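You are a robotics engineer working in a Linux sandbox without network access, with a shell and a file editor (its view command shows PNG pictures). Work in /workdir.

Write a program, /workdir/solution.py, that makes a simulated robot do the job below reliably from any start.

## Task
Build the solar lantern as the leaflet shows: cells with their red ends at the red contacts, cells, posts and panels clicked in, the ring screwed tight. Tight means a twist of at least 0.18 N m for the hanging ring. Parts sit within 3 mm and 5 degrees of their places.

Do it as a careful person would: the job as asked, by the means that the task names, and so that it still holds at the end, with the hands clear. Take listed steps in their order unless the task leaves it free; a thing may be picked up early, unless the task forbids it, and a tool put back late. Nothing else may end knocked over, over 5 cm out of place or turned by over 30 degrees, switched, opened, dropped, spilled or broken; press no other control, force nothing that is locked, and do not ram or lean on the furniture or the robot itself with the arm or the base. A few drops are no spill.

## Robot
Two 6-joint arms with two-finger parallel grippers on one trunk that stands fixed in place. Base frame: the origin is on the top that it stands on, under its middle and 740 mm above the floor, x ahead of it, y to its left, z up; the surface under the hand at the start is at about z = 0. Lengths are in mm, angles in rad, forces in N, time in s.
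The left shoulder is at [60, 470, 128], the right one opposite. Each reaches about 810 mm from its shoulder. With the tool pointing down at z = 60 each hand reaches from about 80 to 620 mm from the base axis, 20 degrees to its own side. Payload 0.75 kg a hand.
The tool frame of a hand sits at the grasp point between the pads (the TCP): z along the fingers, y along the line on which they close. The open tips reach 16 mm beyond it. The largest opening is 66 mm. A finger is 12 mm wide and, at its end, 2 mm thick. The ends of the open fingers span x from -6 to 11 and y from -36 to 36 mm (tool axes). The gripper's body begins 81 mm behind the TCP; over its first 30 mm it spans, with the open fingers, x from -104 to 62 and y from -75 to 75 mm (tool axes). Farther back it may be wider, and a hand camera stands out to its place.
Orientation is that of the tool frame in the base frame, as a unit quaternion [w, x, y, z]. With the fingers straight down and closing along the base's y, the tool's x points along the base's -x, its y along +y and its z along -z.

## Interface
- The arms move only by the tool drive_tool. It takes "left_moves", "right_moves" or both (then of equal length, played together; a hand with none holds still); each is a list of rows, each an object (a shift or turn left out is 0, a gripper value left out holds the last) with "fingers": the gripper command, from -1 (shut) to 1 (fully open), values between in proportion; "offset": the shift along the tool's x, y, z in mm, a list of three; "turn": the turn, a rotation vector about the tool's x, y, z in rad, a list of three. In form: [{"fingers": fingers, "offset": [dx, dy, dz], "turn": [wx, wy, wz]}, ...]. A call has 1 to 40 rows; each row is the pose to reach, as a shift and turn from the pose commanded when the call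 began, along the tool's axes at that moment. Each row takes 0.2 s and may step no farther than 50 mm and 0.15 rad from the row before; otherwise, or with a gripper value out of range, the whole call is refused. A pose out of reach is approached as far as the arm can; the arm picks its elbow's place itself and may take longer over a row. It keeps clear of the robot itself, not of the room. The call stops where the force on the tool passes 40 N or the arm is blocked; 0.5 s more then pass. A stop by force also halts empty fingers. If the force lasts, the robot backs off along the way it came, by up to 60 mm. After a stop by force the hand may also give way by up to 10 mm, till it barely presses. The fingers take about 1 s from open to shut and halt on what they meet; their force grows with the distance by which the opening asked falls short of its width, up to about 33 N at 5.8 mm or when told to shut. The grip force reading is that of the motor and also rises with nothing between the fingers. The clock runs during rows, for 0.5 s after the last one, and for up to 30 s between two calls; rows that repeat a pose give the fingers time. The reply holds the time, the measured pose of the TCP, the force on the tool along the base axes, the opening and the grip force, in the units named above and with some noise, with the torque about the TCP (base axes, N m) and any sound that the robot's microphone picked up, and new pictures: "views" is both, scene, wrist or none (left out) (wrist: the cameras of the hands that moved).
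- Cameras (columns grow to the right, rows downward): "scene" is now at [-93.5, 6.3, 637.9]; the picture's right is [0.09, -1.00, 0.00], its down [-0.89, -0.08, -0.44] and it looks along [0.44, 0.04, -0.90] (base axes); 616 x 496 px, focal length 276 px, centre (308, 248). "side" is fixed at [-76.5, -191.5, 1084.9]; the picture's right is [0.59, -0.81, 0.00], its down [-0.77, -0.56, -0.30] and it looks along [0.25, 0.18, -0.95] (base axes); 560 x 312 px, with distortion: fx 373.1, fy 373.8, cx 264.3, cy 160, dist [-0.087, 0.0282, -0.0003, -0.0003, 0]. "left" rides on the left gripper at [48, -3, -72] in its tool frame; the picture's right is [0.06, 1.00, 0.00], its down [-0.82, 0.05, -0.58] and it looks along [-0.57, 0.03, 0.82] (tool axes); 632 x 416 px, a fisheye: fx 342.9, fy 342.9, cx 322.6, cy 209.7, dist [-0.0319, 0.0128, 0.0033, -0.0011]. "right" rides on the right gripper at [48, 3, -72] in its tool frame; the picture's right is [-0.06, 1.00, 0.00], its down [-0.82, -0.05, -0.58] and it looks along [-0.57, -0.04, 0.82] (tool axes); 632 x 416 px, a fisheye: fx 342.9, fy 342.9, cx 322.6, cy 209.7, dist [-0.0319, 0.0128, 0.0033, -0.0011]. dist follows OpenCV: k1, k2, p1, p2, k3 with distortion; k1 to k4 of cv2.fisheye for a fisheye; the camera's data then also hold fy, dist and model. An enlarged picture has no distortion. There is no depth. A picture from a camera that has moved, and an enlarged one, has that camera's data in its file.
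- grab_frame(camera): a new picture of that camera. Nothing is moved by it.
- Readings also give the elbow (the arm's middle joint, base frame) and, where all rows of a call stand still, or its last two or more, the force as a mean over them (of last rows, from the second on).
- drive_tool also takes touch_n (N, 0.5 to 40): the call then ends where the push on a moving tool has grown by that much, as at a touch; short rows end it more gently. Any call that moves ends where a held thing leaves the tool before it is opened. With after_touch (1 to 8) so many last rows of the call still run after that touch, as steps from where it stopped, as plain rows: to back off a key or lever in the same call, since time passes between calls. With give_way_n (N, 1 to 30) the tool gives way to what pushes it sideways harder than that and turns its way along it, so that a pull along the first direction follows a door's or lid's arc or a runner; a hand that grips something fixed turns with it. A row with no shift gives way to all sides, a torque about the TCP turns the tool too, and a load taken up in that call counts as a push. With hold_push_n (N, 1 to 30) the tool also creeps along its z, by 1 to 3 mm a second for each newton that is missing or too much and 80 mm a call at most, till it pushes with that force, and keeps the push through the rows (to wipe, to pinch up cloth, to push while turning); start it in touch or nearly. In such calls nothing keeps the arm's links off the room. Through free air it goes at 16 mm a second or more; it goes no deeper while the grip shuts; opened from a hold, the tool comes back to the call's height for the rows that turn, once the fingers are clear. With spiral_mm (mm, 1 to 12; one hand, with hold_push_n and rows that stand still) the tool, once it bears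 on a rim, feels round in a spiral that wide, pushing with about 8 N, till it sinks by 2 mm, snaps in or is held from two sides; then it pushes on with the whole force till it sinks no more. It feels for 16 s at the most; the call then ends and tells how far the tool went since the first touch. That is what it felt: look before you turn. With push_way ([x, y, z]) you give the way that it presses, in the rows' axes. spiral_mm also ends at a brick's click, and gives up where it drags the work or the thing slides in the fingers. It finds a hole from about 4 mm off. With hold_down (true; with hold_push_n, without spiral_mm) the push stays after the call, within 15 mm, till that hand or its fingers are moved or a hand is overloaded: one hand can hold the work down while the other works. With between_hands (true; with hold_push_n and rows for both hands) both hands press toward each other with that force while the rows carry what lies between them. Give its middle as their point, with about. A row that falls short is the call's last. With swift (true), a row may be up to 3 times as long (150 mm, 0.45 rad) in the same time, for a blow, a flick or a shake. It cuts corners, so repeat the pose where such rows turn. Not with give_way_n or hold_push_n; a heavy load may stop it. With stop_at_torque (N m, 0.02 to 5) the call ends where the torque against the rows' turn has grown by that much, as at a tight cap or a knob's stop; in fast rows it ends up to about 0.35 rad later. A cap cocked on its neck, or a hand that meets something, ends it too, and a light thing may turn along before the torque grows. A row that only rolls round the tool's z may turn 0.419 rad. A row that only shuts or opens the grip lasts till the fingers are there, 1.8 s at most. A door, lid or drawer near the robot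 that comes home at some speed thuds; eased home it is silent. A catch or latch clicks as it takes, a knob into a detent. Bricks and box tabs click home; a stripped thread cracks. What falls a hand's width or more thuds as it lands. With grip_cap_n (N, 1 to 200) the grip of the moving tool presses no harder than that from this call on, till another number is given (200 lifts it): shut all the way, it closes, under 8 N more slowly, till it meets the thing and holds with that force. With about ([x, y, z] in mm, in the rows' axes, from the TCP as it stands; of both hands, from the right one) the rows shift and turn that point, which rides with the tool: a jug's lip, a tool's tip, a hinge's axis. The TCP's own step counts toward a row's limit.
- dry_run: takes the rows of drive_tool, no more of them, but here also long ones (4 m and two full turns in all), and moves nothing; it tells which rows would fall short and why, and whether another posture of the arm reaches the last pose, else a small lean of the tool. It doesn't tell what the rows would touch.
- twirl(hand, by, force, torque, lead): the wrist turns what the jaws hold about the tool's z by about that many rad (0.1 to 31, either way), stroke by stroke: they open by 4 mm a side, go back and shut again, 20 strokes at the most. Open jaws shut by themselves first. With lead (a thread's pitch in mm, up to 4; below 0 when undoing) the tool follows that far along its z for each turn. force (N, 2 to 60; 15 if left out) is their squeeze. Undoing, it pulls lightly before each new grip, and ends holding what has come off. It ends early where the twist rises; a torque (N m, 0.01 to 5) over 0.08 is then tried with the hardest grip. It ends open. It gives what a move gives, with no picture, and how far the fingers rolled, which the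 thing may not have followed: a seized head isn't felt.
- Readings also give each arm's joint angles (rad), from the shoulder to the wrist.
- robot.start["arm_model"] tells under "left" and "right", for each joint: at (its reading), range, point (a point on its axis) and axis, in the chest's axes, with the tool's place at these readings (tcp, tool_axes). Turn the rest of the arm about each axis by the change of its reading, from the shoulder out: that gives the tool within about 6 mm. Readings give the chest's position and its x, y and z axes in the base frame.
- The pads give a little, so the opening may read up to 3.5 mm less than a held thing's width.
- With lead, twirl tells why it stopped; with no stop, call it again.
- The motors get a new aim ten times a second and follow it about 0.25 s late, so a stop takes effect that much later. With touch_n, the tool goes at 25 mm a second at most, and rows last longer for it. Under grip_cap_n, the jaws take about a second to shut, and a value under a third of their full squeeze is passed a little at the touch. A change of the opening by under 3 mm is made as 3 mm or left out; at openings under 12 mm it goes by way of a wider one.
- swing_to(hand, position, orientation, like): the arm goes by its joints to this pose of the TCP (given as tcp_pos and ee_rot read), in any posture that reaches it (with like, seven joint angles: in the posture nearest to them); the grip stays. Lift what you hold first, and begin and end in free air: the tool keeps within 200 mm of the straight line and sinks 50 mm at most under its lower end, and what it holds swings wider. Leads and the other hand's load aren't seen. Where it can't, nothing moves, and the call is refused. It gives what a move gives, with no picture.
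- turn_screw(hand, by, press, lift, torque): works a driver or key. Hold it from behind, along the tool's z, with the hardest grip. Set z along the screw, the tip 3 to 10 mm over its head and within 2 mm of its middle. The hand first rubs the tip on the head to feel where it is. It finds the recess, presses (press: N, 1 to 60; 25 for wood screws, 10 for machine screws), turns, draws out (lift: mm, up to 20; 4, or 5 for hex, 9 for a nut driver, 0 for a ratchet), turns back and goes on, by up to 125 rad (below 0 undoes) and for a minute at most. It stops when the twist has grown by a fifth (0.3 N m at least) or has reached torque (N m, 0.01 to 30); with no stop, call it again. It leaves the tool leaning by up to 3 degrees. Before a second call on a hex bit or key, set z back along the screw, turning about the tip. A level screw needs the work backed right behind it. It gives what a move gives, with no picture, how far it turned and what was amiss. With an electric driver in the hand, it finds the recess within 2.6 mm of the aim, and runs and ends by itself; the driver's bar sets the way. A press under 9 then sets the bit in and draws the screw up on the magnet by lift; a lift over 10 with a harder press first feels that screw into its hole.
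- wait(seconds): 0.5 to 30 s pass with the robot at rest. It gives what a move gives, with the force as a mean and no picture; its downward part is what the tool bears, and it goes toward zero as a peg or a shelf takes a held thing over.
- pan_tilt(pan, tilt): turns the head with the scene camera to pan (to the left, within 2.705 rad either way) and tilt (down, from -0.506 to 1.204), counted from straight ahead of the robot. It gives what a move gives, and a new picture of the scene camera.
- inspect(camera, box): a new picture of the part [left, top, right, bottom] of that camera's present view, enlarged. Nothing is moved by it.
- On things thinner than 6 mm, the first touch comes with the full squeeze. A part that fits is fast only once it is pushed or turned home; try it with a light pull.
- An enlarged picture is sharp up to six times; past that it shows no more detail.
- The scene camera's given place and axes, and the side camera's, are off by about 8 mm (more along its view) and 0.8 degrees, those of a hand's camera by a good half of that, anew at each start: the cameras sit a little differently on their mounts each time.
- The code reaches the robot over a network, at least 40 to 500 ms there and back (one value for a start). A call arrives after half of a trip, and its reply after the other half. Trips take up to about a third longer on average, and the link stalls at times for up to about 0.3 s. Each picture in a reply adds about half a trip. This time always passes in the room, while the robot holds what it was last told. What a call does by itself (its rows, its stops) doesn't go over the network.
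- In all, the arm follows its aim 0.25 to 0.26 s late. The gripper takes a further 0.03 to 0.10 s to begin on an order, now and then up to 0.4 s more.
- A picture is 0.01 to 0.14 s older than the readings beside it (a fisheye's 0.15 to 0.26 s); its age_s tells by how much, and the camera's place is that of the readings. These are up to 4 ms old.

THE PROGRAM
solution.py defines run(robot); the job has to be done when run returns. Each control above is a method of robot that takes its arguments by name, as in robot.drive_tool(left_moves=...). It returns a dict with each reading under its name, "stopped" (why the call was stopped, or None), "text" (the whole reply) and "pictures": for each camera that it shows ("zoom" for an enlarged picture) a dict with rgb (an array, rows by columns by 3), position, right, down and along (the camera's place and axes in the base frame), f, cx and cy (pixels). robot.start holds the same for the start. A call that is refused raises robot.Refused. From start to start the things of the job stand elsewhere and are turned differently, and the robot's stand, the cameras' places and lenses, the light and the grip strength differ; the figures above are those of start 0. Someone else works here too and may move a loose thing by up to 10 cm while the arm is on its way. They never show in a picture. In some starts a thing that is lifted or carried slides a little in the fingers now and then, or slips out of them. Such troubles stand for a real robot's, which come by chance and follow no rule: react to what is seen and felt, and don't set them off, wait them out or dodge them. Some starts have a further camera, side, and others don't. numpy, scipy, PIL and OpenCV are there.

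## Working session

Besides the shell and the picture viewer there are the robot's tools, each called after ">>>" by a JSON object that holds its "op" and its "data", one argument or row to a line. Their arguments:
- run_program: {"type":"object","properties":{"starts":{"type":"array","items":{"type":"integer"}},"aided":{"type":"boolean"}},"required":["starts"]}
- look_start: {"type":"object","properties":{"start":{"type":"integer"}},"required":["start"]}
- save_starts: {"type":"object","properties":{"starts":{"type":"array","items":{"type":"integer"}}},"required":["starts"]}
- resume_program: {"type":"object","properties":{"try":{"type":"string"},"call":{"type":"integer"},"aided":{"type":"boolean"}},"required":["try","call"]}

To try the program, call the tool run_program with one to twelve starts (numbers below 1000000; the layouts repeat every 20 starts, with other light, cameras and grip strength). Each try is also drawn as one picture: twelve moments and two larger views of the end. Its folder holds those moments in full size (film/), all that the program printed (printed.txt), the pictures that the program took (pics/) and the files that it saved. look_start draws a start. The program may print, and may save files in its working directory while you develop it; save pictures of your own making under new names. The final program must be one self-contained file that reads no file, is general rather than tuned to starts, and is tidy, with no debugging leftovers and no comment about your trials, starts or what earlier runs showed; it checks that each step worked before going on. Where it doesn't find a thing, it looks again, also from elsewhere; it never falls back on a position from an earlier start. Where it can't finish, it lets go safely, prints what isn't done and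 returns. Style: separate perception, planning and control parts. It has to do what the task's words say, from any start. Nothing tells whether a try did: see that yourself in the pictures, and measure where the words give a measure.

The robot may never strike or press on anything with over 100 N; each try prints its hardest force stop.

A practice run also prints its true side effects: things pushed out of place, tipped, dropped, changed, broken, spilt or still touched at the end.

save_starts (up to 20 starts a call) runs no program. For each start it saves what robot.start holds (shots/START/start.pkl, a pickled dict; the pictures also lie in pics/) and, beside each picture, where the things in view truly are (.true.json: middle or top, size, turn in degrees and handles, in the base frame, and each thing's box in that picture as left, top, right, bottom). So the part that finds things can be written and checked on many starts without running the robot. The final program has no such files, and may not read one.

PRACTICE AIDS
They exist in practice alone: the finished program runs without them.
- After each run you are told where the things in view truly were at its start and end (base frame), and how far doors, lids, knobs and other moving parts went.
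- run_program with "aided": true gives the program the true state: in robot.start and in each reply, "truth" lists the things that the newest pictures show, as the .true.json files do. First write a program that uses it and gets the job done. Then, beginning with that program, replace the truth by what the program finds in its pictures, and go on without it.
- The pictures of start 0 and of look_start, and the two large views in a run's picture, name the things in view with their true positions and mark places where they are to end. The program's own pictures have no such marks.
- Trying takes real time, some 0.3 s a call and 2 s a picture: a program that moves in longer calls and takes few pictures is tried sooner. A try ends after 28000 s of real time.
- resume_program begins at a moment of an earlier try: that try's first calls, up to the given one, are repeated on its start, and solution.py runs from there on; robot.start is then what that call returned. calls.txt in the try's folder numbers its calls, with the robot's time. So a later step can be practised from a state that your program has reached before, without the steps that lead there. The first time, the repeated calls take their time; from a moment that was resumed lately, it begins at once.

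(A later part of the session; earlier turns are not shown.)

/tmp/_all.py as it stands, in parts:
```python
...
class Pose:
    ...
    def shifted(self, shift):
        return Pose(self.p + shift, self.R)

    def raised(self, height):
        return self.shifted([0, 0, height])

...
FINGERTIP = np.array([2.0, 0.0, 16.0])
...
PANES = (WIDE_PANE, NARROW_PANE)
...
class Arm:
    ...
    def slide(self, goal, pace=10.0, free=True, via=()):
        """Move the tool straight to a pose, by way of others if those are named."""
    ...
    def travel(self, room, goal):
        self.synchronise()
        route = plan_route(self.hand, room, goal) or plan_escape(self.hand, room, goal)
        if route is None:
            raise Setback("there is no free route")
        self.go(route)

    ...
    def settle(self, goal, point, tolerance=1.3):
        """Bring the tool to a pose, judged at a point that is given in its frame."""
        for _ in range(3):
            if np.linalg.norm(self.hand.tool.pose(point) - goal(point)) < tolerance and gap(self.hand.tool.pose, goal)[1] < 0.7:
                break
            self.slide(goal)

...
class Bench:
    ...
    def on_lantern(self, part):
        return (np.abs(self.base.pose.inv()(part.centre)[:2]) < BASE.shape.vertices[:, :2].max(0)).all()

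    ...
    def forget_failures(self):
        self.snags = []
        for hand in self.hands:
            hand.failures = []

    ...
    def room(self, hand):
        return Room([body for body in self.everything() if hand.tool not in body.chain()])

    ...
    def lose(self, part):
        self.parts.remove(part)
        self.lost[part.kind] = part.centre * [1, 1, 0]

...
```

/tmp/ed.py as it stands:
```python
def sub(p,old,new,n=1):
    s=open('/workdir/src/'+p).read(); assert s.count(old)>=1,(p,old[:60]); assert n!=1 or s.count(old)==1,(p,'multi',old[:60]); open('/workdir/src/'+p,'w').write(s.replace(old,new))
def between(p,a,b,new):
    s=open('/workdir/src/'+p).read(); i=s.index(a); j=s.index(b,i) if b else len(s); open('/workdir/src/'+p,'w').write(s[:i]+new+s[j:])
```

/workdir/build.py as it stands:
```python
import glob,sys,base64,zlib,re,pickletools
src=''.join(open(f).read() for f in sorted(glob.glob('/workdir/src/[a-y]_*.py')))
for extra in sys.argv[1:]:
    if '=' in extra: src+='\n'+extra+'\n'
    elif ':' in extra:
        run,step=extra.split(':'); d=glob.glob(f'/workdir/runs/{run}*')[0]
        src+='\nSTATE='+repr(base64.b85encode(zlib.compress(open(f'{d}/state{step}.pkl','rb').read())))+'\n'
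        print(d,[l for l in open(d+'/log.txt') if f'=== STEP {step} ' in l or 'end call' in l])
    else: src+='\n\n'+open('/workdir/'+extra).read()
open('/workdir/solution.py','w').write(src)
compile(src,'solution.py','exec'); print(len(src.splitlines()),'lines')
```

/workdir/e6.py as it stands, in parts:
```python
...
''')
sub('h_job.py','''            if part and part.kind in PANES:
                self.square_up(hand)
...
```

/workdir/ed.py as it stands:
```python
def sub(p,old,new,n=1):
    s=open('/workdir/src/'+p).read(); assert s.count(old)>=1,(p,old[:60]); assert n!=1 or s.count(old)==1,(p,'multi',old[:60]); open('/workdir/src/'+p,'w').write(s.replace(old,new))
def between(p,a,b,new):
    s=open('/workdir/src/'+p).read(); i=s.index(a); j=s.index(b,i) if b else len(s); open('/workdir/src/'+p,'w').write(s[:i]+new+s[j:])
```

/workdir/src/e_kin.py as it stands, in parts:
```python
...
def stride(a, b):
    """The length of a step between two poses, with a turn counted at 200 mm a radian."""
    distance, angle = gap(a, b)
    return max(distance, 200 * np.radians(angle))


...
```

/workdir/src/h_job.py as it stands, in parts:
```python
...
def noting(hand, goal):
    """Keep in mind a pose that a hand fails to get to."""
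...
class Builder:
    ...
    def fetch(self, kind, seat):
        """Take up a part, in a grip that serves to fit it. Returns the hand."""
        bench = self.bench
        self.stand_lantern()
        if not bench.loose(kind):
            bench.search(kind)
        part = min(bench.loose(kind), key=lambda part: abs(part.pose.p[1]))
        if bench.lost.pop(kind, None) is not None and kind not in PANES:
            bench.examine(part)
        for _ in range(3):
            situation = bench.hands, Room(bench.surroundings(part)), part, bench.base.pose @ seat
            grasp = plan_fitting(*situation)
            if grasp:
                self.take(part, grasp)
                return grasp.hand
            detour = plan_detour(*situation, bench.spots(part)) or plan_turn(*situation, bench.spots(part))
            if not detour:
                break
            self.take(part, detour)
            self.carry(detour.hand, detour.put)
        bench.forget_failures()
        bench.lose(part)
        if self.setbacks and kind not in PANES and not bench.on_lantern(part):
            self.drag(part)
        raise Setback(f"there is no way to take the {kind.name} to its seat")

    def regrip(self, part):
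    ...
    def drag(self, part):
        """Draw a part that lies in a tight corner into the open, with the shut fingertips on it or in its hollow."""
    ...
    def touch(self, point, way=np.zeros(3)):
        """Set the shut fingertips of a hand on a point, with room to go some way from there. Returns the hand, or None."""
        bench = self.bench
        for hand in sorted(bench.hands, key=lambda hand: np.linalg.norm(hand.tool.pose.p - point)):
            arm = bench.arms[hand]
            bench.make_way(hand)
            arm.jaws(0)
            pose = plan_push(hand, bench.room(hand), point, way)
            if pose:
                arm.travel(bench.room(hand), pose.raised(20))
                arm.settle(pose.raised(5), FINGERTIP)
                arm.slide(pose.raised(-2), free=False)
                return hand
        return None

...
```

```bash
cd /workdir && cat src/e_kin.py | sed -n '/^class Room/,$p'
```

```text
class Room:
    """Everything that a hand has to keep clear of."""

    def __init__(self, bodies):
        self.things = [(body.shape, body.pose.inv(), body.centre, body.pose(body.shape.skin)) for body in bodies]

    def clearance(self, pieces, enough=15.0):
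        least = enough
        for shape, pose in pieces:
            corners, centre, into_piece = pose(shape.vertices), pose(shape.centre), pose.inv()
            low, high = corners.min(0) - enough, corners.max(0) + enough
            least = min(least, corners[:, 2].min())
            for other, into_other, middle, skin in self.things:
                if np.linalg.norm(middle - centre) < shape.radius + other.radius + enough:
                    near = skin[((skin > low) & (skin < high)).all(1)]
                    if len(near):
                        least = min(least, shape.clearance(into_piece(near)).min())
                    least = min(least, other.clearance(into_other(corners)).min())
        return least


def stride(a, b):
    """The length of a step between two poses, with a turn counted at 200 mm a radian."""
    distance, angle = gap(a, b)
    return max(distance, 200 * np.radians(angle))


def straight(hand, q, goal):
    """Postures along a straight line from posture q to a pose; None if it leaves the arm's reach."""
    start, path = hand.pose_at(q), [q]
    for share in np.linspace(0, 1, int(stride(start, goal) / 8) + 2)[1:]:
        path.append(hand.joints_for(start.toward(goal, share), path[-1]))
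        if path[-1] is None:
            return None
    return path


def by_joints(start, end):
    """Postures between two others."""
    return list(np.linspace(start, end, int(np.abs(end - start) @ [30, 25, 20, 12, 12, 7]) + 3))


def passable(hand, room, path, margin):
    return (all(hand.leeway(q) > min(0, hand.leeway(hand.q)) - 0.02 for q in path)
            and all(room.clearance(hand.pieces(hand.pose_at(q))) >= margin for q in path))


def plan_route(hand, room, goal):
    """Postures from the present one to the goal, with as wide a berth as can be had; None if there are none."""
    return next(filter(None, (route_over(hand, room, goal, margin) for margin in (12.0, 7.0, 4.0))), None)


def route_over(hand, room, goal, margin):
    """Up as far as need be, across, and down."""
    ends = [hand.q, hand.joints_for(goal)]
    if hand.leeway(ends[1]) < 0:
        return None
    poses = [hand.pose_at(q) for q in ends]

    def climb(q, pose, height):
        least = min(margin, room.clearance(hand.pieces(pose)) - 1.5)
        for aside in SIDESTEPS:
            above = pose.shifted(rot_z(hand.azimuth(pose.p)) @ aside).raised(max(0, height - pose.p[2]))
            if passable(hand, room, [hand.joints_for(above, q)], margin):
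                path = straight(hand, q, above)
                if path and passable(hand, room, path[1:-1], least):
                    return path
        return None

    lowest = min(pose.p[2] for pose in poses)
    for height in np.arange(lowest, max(lowest + 100, 360), 25):
        up = climb(ends[0], poses[0], height)
        down = up and climb(ends[1], poses[1], height)
        if down:
            across = by_joints(up[-1], down[-1])
            if passable(hand, room, across, margin - 1):
                return up + across[1:-1] + down[::-1]
    return None


def plan_escape(hand, room, goal):
    """A route for a hand that can't climb straight from where it is: it first swings a little way by its joints."""
    least = min(7.0, room.clearance(hand.pieces(hand.tool.pose)) - 1.5)
    steps = np.random.default_rng(0).normal([0, -0.1, 0, 0, 0, 0], [0.08, 0.1, 0.15, 0.12, 0.2, 0.2], (300, 6))
    hops = (by_joints(hand.q, hand.q + step) for step in sorted(steps, key=lambda step: -hand.pose_at(hand.q + step).p[2]))
    for hop in itertools.islice((hop for hop in hops if passable(hand, room, hop[1:], least)), 6):
        ghost = copy.copy(hand)
        ghost.q = hop[-1]
        onward = plan_route(ghost, room, goal)
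        if onward:
            return hop + onward[1:]
    return None


def ease(hand, room, stations, brush=0.0):
    """How well the hand fits at each (pose, opening) of a list: more is better, below 0 it doesn't.

    It may brush things by so many mm."""
    q, leeway = None, 0.25
    for pose, _ in stations:
        q = hand.joints_for(pose, q)
        leeway = min(leeway, hand.leeway(q))
        if leeway < 0.02 - 0.008 * brush:
            return -1.0
    clearance = brush + min(room.clearance(hand.pieces(pose, width, loaded=False), 8.0) for pose, width in stations)
    return -1.0 if clearance < 0.2 else 1 + np.sqrt(clearance) + 4 * leeway - 0.15 * abs(q[3]) - 0.05 * abs(q[5])


def headroom(room, part):
    """How far a part has to rise to be clear of everything."""
    return next((h for h in range(0, 160, 10) if room.clearance([(part.shape, part.pose.raised(h))]) > 4), 0)


def way_out(hand, part):
    """The tool's poses that lift a part. One that lies under the rim of the arm's foot is tipped up and drawn out first."""
    tool, skin = hand.tool.pose, part.pose(part.shape.skin)
    reach = np.linalg.norm(skin[:, :2] - hand.foot[:2], axis=1)
    if reach.min() > FOOT_RIM or skin[:, 2].max() > 35:
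        return [tool.raised(25)]
    along = unit(part.pose.R[:, 0] * [1, 1, 0])
    along *= np.sign(along @ (part.centre - hand.foot))
    heel = Pose(skin[reach.argmin()])
    turn = np.cross(along, [0, 0, 1]) * 8 / (along @ (tool(FINGERTIP) - heel.p))
    tipped = (heel @ Pose(R=rot(turn)) @ heel.inv() @ tool).raised(2)
    drawn = tipped.shifted(along * (FOOT_RIM - reach.min() + 2))
    return [tipped, drawn, Pose(drawn.p, tool.R).raised(20)]


def backed(pose, distance):
    return pose @ Pose([0, 0, -distance])


def as_gripped(hand, place, grip):
    """The grip that a hand gets, from where it is, on a part at some place: the jaws align the part with their faces."""
    return grip.nudged((place @ grip).twist_to(hand.tool.pose) * BETWEEN_JAWS)


def widest(hand, room, least):
    """How far the jaws can open where they are."""
    return next((w for w in np.arange(WIDEST, least, -6) if room.clearance(hand.pieces(hand.tool.pose, w)) > 5), least)


def taking(kind, tool):
    """The (pose, opening) pairs that a hand goes through to take a part."""
    wide = min(kind.width + 12, WIDEST)
    return [(tool, wide), (tool.raised(25), kind.width), (backed(tool, 20), wide), (backed(tool, 45), WIDEST)]


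def putting(kind, tool, entry):
    loose = kind.width + SLACK
    return [(tool, loose), (backed(tool, 15), loose), (backed(tool, 40), loose), (tool.raised(entry + kind.hover), kind.width)]


def ranked(hand, room, options, brush=0.0):
    """Those of the (choice, stations) options that fit, as (ease, choice), the easiest first."""
    eased = [(ease(hand, room, stations, brush), choice) for choice, stations in options]
    return sorted([entry for entry in eased if entry[0] >= 0], key=lambda entry: -entry[0])


def ways_to_put(hand, room, kind, grip, place, entry, brush=0.0):
    """The poses in which a part, so gripped, can be put in a place."""
    poses = [place @ Pose(R=R) for R in kind.alike]
    return ranked(hand, room, [(pose, putting(kind, pose @ grip, entry)) for pose in poses], brush)


@dataclass
class Grasp:
    hand: Hand
    grip: Pose      # the tool in the part's frame
    take: Pose      # the turn that relabels the part's frame before it is taken
    put: Pose       # where the part is to end


def ways_to_take(hand, room, part, grips):
    """For each of the grips that a hand can get on a part: (grip, ease, the turn that relabels the part's frame)."""
    def options(grip):
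        tools = [(Pose(R=R), part.pose @ Pose(R=R) @ grip) for R in part.kind.alike]
        return [(turn, taking(part.kind, tool)) for turn, tool in tools if all(stride(tool, old) > 30 for old in hand.failures)]

    best = [(grip, ranked(hand, room, options(grip))) for grip in grips]
    return [(grip, *takes[0]) for grip, takes in best if takes]


def plan_grasp(hand, room, part, takes, place, entry):
    """The best of a hand's ways to take a part that also puts it in a place, or None."""
    kind, grasps = part.kind, []
    for grip, taking_ease, turn in takes:
        for putting_ease, put in ways_to_put(hand, room, kind, grip, place, entry)[:1]:
            awkward = 0.02 * (180 - grip.lean) + 0.1 * np.linalg.norm(grip(FINGERTIP)[:2])
            grasps.append((taking_ease + putting_ease - awkward, Grasp(hand, grip, turn, put)))
    for _, grasp in sorted(grasps, key=lambda entry: -entry[0]):
        lift = max(25, headroom(room, part))
        laden = hand.imagined((part.pose @ grasp.take @ grasp.grip).raised(lift), kind.width, part, grasp.grip)
        if laden.q is not None and plan_route(laden, room, (grasp.put @ grasp.grip).raised(entry + kind.hover)):
            return grasp
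    return None


def plan_fitting(hands, room, part, seat):
    """A grasp that takes a part to its seat, or None."""
    nearest = sorted(hands, key=lambda hand: np.linalg.norm(hand.foot - [seat.p, part.pose.p], axis=1).sum())
    kind = part.kind
    grips = kind.spare if part.toppled and kind in (COLUMN, POST) else kind.grips
    grasps = (plan_grasp(hand, room, part, ways_to_take(hand, room, part, grips), seat, kind.entry) for hand in nearest)
    return next(filter(None, grasps), None)


def plan_approach(hand, room, seat):
    """The seat, turned so that the part in the hand can be brought to it with the most ease; None if it can't."""
    kind = hand.load.kind
    if kind is RING and hand.grip.lean < 170:
        return None     # it has to turn with the wrist
    ways = [wound_back(hand, pose) if kind is RING else pose
            for _, pose in ways_to_put(hand, room, kind, hand.grip, seat, kind.entry, 2.0)]
    return next((pose for pose in ways if plan_route(hand, room, pose.raised(kind.entry + kind.hover) @ hand.grip)), None)


def relayings(hands, room, part, grips, rests, spots):
    """The grasps that set a part down on one of the spots, in one of its ways of resting."""
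    takes = {hand: ways_to_take(hand, room, part, grips) for hand in hands}
    for spot, hand, rest, turn in itertools.product(spots, hands, rests, (0, 35, -35, 90)):
        grasp = plan_grasp(hand, room, part, takes[hand], flat(*spot, 0, hand.azimuth(spot) + turn) @ rest, 0)
        if grasp:
            yield grasp


def plan_detour(hands, room, part, seat, spots):
    """A grasp that stands a part on one of the spots, from where a new grasp takes it to its seat.

    A spot is preferred from which that works even if the part is set down a little amiss."""
    kind, narrow = part.kind, None
    for grasp in relayings(hands, room, part, kind.grips + kind.spare, kind.upright, spots):
        if plan_fitting(hands, room, Part(kind, grasp.put), seat):
            if all(plan_fitting(hands, room, Part(kind, grasp.put @ flat(4 * s, 4 * t, 0, 6 * s)), seat) for s in SIDES for t in SIDES):
                return grasp
            narrow = narrow or grasp
    return narrow


def plan_turn(hands, room, part, seat, spots):
    """A grasp that lays a toppled part down anew, so that it can be righted."""
    for grasp in relayings(hands, room, part, part.kind.sideways if part.toppled else [], part.kind.falls, spots[::3]):
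        laid = Part(part.kind, grasp.put)
        if plan_fitting(hands, room, laid, seat) or plan_detour(hands, room, laid, seat, spots[::3]):
            return grasp
    return None


def plan_rest(hand, room, spots):
    """A place on one of the spots where the part in the hand can be set down, or None."""
    kind = hand.load.kind
    for rest, spot in itertools.product((kind.upright or [Pose()]) + kind.falls, spots):
        place = flat(*spot, 0, hand.azimuth(spot) if kind.falls else hand.load.pose.yaw) @ rest
        for _, pose in ways_to_put(hand, room, kind, hand.grip, place, 0, 2.0):
            if plan_route(hand, room, pose.raised(10) @ hand.grip):
                return pose
    return None


def wound_back(hand, place):
    """A round part's place, turned so that the wrist has its whole range left to screw it in."""
    q = hand.joints_for(place @ hand.grip)
    q[5] = -hand.chain.handedness * (hand.chain.limits[5, 1] - 0.2)
    return flat(*place.p, (hand.pose_at(q) @ hand.grip.inv()).yaw)


def summit(bodies, point):
    """The highest point of the bodies that lies straight over or under a point, or beside it by 2 mm; None if there is none."""
    above = point * [1, 1, 0] + [0, 0, 300]
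    depth = min(cast(bodies, above + [dx, 0, 0], np.array([[0, 0, -1.0]]))[0][0] for dx in (0, 2))
    return above - [0, 0, depth] if depth < 300 else None


def plan_push(hand, room, point, way=np.zeros(3)):
    """The tool's pose that sets the shut fingertips on a point from above, with room to go some way from there; or None."""
    for tilt in (0, 12, 24, 36):
        leans = [rot_z(a) @ rot_y(tilt) @ rot_z(-a) for a in range(0, 360, 45 if tilt else 360)]
        poses = [Pose(point, lean) @ grip(0, 0, hand.azimuth(point) + yaw) for lean in leans for yaw in range(0, 360, 45)]
        options = [(pose, [(pose.raised(6), 0), (pose.raised(20), 0), (pose.raised(6).shifted(way), 0)]) for pose in poses]
        for _, pose in ranked(hand, room, options, -2.5)[:3]:
            if plan_route(hand, room, pose.raised(20)):
                return pose
    return None


def ways_to_drag(part, bodies):
    """The shifts along the work top that take a part past the bodies; first those that leave a hand the most room over it."""
    skin = part.pose(part.shape.skin[::3]) + [0, 0, 2]
    least = min(3.0, berth(skin, bodies).min() - 1)
    ways = [way for way in circle(60, 0, 16) if 70 < (part.centre + way)[0] < 310
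            and all(berth(skin + share * way, bodies).min() > least for share in (0.3, 0.65, 1))]
    return sorted(ways, key=lambda way: -berth(part.centre + way + [[0, 0, 20], [0, 0, 90]], bodies).sum())


def tray_under(parts):
    """The tray that these parts wait on, taken to be a little wider than they stand."""
    corners = corners_of(parts)
    low, high = corners.min(0) - 20, corners.max(0) + 20
    return Body(Shape([block((low[0], high[0]), (low[1], high[1]), (0, TRAY_TOP), "slate")]))


def berth(points, bodies):
    """How far each point lies from the nearest of the bodies."""
    return np.min([body.shape.clearance(body.pose.inv()(points)) for body in bodies], axis=0)


def bare_spots(part, bodies):
    """Places on the work top with room to set a part down, those near the robot first."""
    grid = np.array([[x, y, 4.0] for x in range(90, 300, 20) for y in range(-200, 201, 20)])
    reach = np.linalg.norm((corners_of([part]) - part.centre)[:, :2], axis=1).max()
    free = (berth(grid, bodies) > max(33, 0.8 * reach + 5)) & (np.linalg.norm(grid - MAST.p, axis=1) > 100)
    return [point[:2] for point in grid[free]]


def plan_stand(base, bodies):
    """Where the lantern had best stand: as near to where both hands work at ease as there is room."""
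    footprint = base.shape.skin[base.shape.skin[:, 2] < 5]
    stand = base.pose
    for share in np.linspace(0, 1, 30)[1:]:
        further = base.pose.shifted((WORK_PLACE - base.pose.p) * [share, share, 0])
        if berth(further(footprint), bodies).min() < min(12, berth(stand(footprint), bodies).min()):
            break
        stand = further
    return stand


def plan_show(hand, room, eye):
    """A route that turns the face of a held pane toward a camera, or None."""
    middle = hand.foot * [0, 0.36, 0] + [230, 0, 170]
    facing = rot_z(np.degrees(np.arctan2(*(middle - eye)[1::-1])) - 90)
    for tilt in (25, 10):
        poses = [Pose(middle, facing @ rot_x(-tilt) @ R) @ Pose(-hand.load.shape.centre) @ hand.grip for R in hand.load.kind.alike]
        for pose in sorted(poses, key=lambda pose: stride(pose, hand.tool.pose)):
            route = plan_route(hand, room, pose)
            if route:
                return route
    return None


def gaze(hand, point, yaw, tilt, distance):
    """The tool's pose that shows a point in the camera's free half, just beyond the fingertips."""
    R = hand_down(yaw, tilt)
    return Pose(point - R @ (hand.camera.local.p * [1, 0, 1] + distance * unit([-0.38, 0, 1])), R)
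```

```bash
cd /workdir && cat > /tmp/p.py <<'E'
from ed import *
sub('h_job.py','''        bench.forget_failures()
        bench.lose(part)
        if self.setbacks and kind not in PANES and not bench.on_lantern(part):
            self.drag(part)
''','''        bench.lose(part)
        if self.setbacks and kind not in PANES and not bench.on_lantern(part):
            self.drag(part)
        bench.forget_failures()
''')
sub('h_job.py','''                arm.travel(bench.room(hand), pose.raised(20))
                arm.settle(pose.raised(5), FINGERTIP)
                arm.slide(pose.raised(-2), free=False)
''','''                with noting(hand, pose):
                    arm.travel(bench.room(hand), pose.raised(20))
                    arm.settle(pose.raised(5), FINGERTIP)
                    arm.slide(pose.raised(-2), free=False)
''')
sub('e_kin.py','''        options = [(pose, [(pose.raised(6), 0), (pose.raised(20), 0), (pose.raised(6).shifted(way), 0)]) for pose in poses]
''','''        options = [(pose, [(pose.raised(6), 0), (pose.raised(20), 0), (pose.raised(6).shifted(way), 0)])
                   for pose in poses if untried(hand, pose)]
''')
sub('e_kin.py',"for turn, tool in tools if all(stride(tool, old) > 30 for old in hand.failures)]","for turn, tool in tools if untried(hand, tool)]")
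sub('e_kin.py','''def ranked(hand,''','''def untried(hand, pose):
    """Whether a pose differs from those that the hand has failed to get to."""
    return all(stride(pose, old) > 30 for old in hand.failures)


def ranked(hand,''')
E
python3 /tmp/p.py; (timeout 560 python3 t_fa.py 055_start12{1,2,3,4,5,6} 056_start13{3,4} > /tmp/a.txt 2>&1 &  timeout 560 python3 t_fa.py 055_start12{7,8} 055_start13{0,1,2} 056_start13{5,6,7} > /tmp/b.txt 2>&1; wait); cat /tmp/a.txt /tmp/b.txt | sed 's/055_start//; s/\.0\b//g; s/| true.*| old/old/' | cut -c1-170
```

```text
121 5r1 post old solar panel(26.1,-192.6,16.1 y-86.1 l8.7); post(138.2,199.6,10.5 y101. | new [('solar panel', [28, -192, 19], 7), ('post', [140, 153, 5], 97)] 19s
121 6r1 post old post(149.6,142.3,10.1 y-108.1 l81.2) | new [('post', [182, 110, 17], 82)] 26s
121 14r1 seal old seal(168.5,-255.3,7.8 y-0.5 l1.3) | new [('seal', [168, -255, 12], 1)] 0s
121 15r1 ring old ring(145.7,-46.6,16.1 y-4.7 l101.6) | new [('ring', [148, -22, 8], 102)] 31s
122 2r1 deck old deck(170.4,-83.1,6.9 y72.2 l4.4) | new [('deck', [171, -82, 21], 4)] 27s
122 3r1 LED column old LED column(271.9,-288.8,15.9 y-3.5 l89.2) | new [('LED column', [273, -318, 14], 89)] 4s
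122 15r1 ring old ring(120,-57.3,16 y72 l103.5) | new [('ring', [144, -65, 8], 103)] 27s
123 1r1 cell old cell(40.6,235,19.9 y85.4 l1.7) | new [('cell', [41, 234, 20], 2)] 7s
123 15r1 ring old ring(79.7,-91.8,15.5 y-72 l103.7) | new [('ring', [56, -99, 10], 104)] 27s
124 3r1 LED column old LED column(260.3,-319.8,8 y-0.7 l1) | new [('LED column', [260, -319, 36], 1)] 3s
124 5r1 post old  | new [] 0s
124 15r1 ring old ring(132.4,78,16.3 y3.6 l100.7) | new [('ring', [133, 53, 12], 101)] 31s
125 1r1 cell old cell(118.7,272.1,19.6 y-90.7 l2.4) | new [('cell', [119, 273, 20], 2)] 8s
126 0r1 cell old cell(35.9,214.1,20 y-148.8 l2.3) | new [('cell', [37, 214, 20], 2)] 6s
126 8r1 post old post(164.6,308,10 y-165.4 l90.3) | new [('post', [179, 352, 10], 90)] 19s
056_start133 15r1 ring old ring(88.9,-18.5,13.6 y-25 l102) | new [('ring', [78, -40, 8], 102)] 32s
056_start134 15r1 ring old ring(80.4,-81.9,16.3 y72.5 l103.7) | new [('ring', [104, -89, 10], 104)] 25s
127 1r1 cell old  | new [] 0s
127 8r1 post old post(131.3,352.8,10.2 y103.9 l93.6) | new [('post', [136, 307, 7], 94)] 10s
127 13r1 roof old  | new [] 13s
128 5r1 post old post(164.1,153.6,9 y19.1 l0.9) | new [('post', [164, 153, 56], 1)] 17s
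128 8r1 post old post(179.1,256.4,9 y-2.8 l0.7) | new [('post', [179, 256, 55], 1)] 21s
128 15r1 ring old ring(161.2,-39.5,16.6 y19.6 l103.9) | new [('ring', [170, -62, 11], 104)] 29s
130 7r1 post old post(165.1,231.5,9 y12.6 l0.7) | new [('post', [165, 231, 55], 1)] 16s
130 8r1 post old post(163.1,139.9,15.4 y111.3 l88.9) | new [('post', [120, 121, 16], 89)] 21s
130 14r1 seal old seal(168.5,-160.4,7.7 y-0.5 l2.8) | new [('seal', [168, -160, 12], 3)] 0s
130 15r1 ring old ring(85.8,-64.5,7.9 y-95.2 l1.2) | new [('ring', [85, -64, 33], 1)] 27s
131 1r1 cell old  | new [('narrow pane', [292, 230, 49], 1)] 23s
132 4r1 mirror cone old mirror cone(228.9,-243.6,18.6 y-0.5 l1.1) | new [('mirror cone', [229, -244, 26], 1)] 4s
132 8r1 post old post(136.2,302.3,9 y-2.5 l0.8) | new [('post', [136, 302, 55], 1)] 19s
132 15r1 ring old ring(99.3,-53,13.5 y24.9 l102.7) | new [('ring', [110, -75, 8], 103)] 28s
132 16r1 solar panel old  | new [] 15s
056_start135 15r1 ring old ring(87.8,-76,7.9 y85 l1.1) | new [('ring', [87, -76, 33], 1)] 29s
056_start136 15r1 ring old ring(58.1,-9.6,16.4 y-81.8 l102.6) | new [('ring', [82, -6, 11], 103)] 25s
056_start137 15r1 ring old  | new [] 0s
```

```bash
cd /workdir && cp -r src src_bak_057 && python3 build.py z_dev.py x_job.py
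```

```text
2885 lines
```

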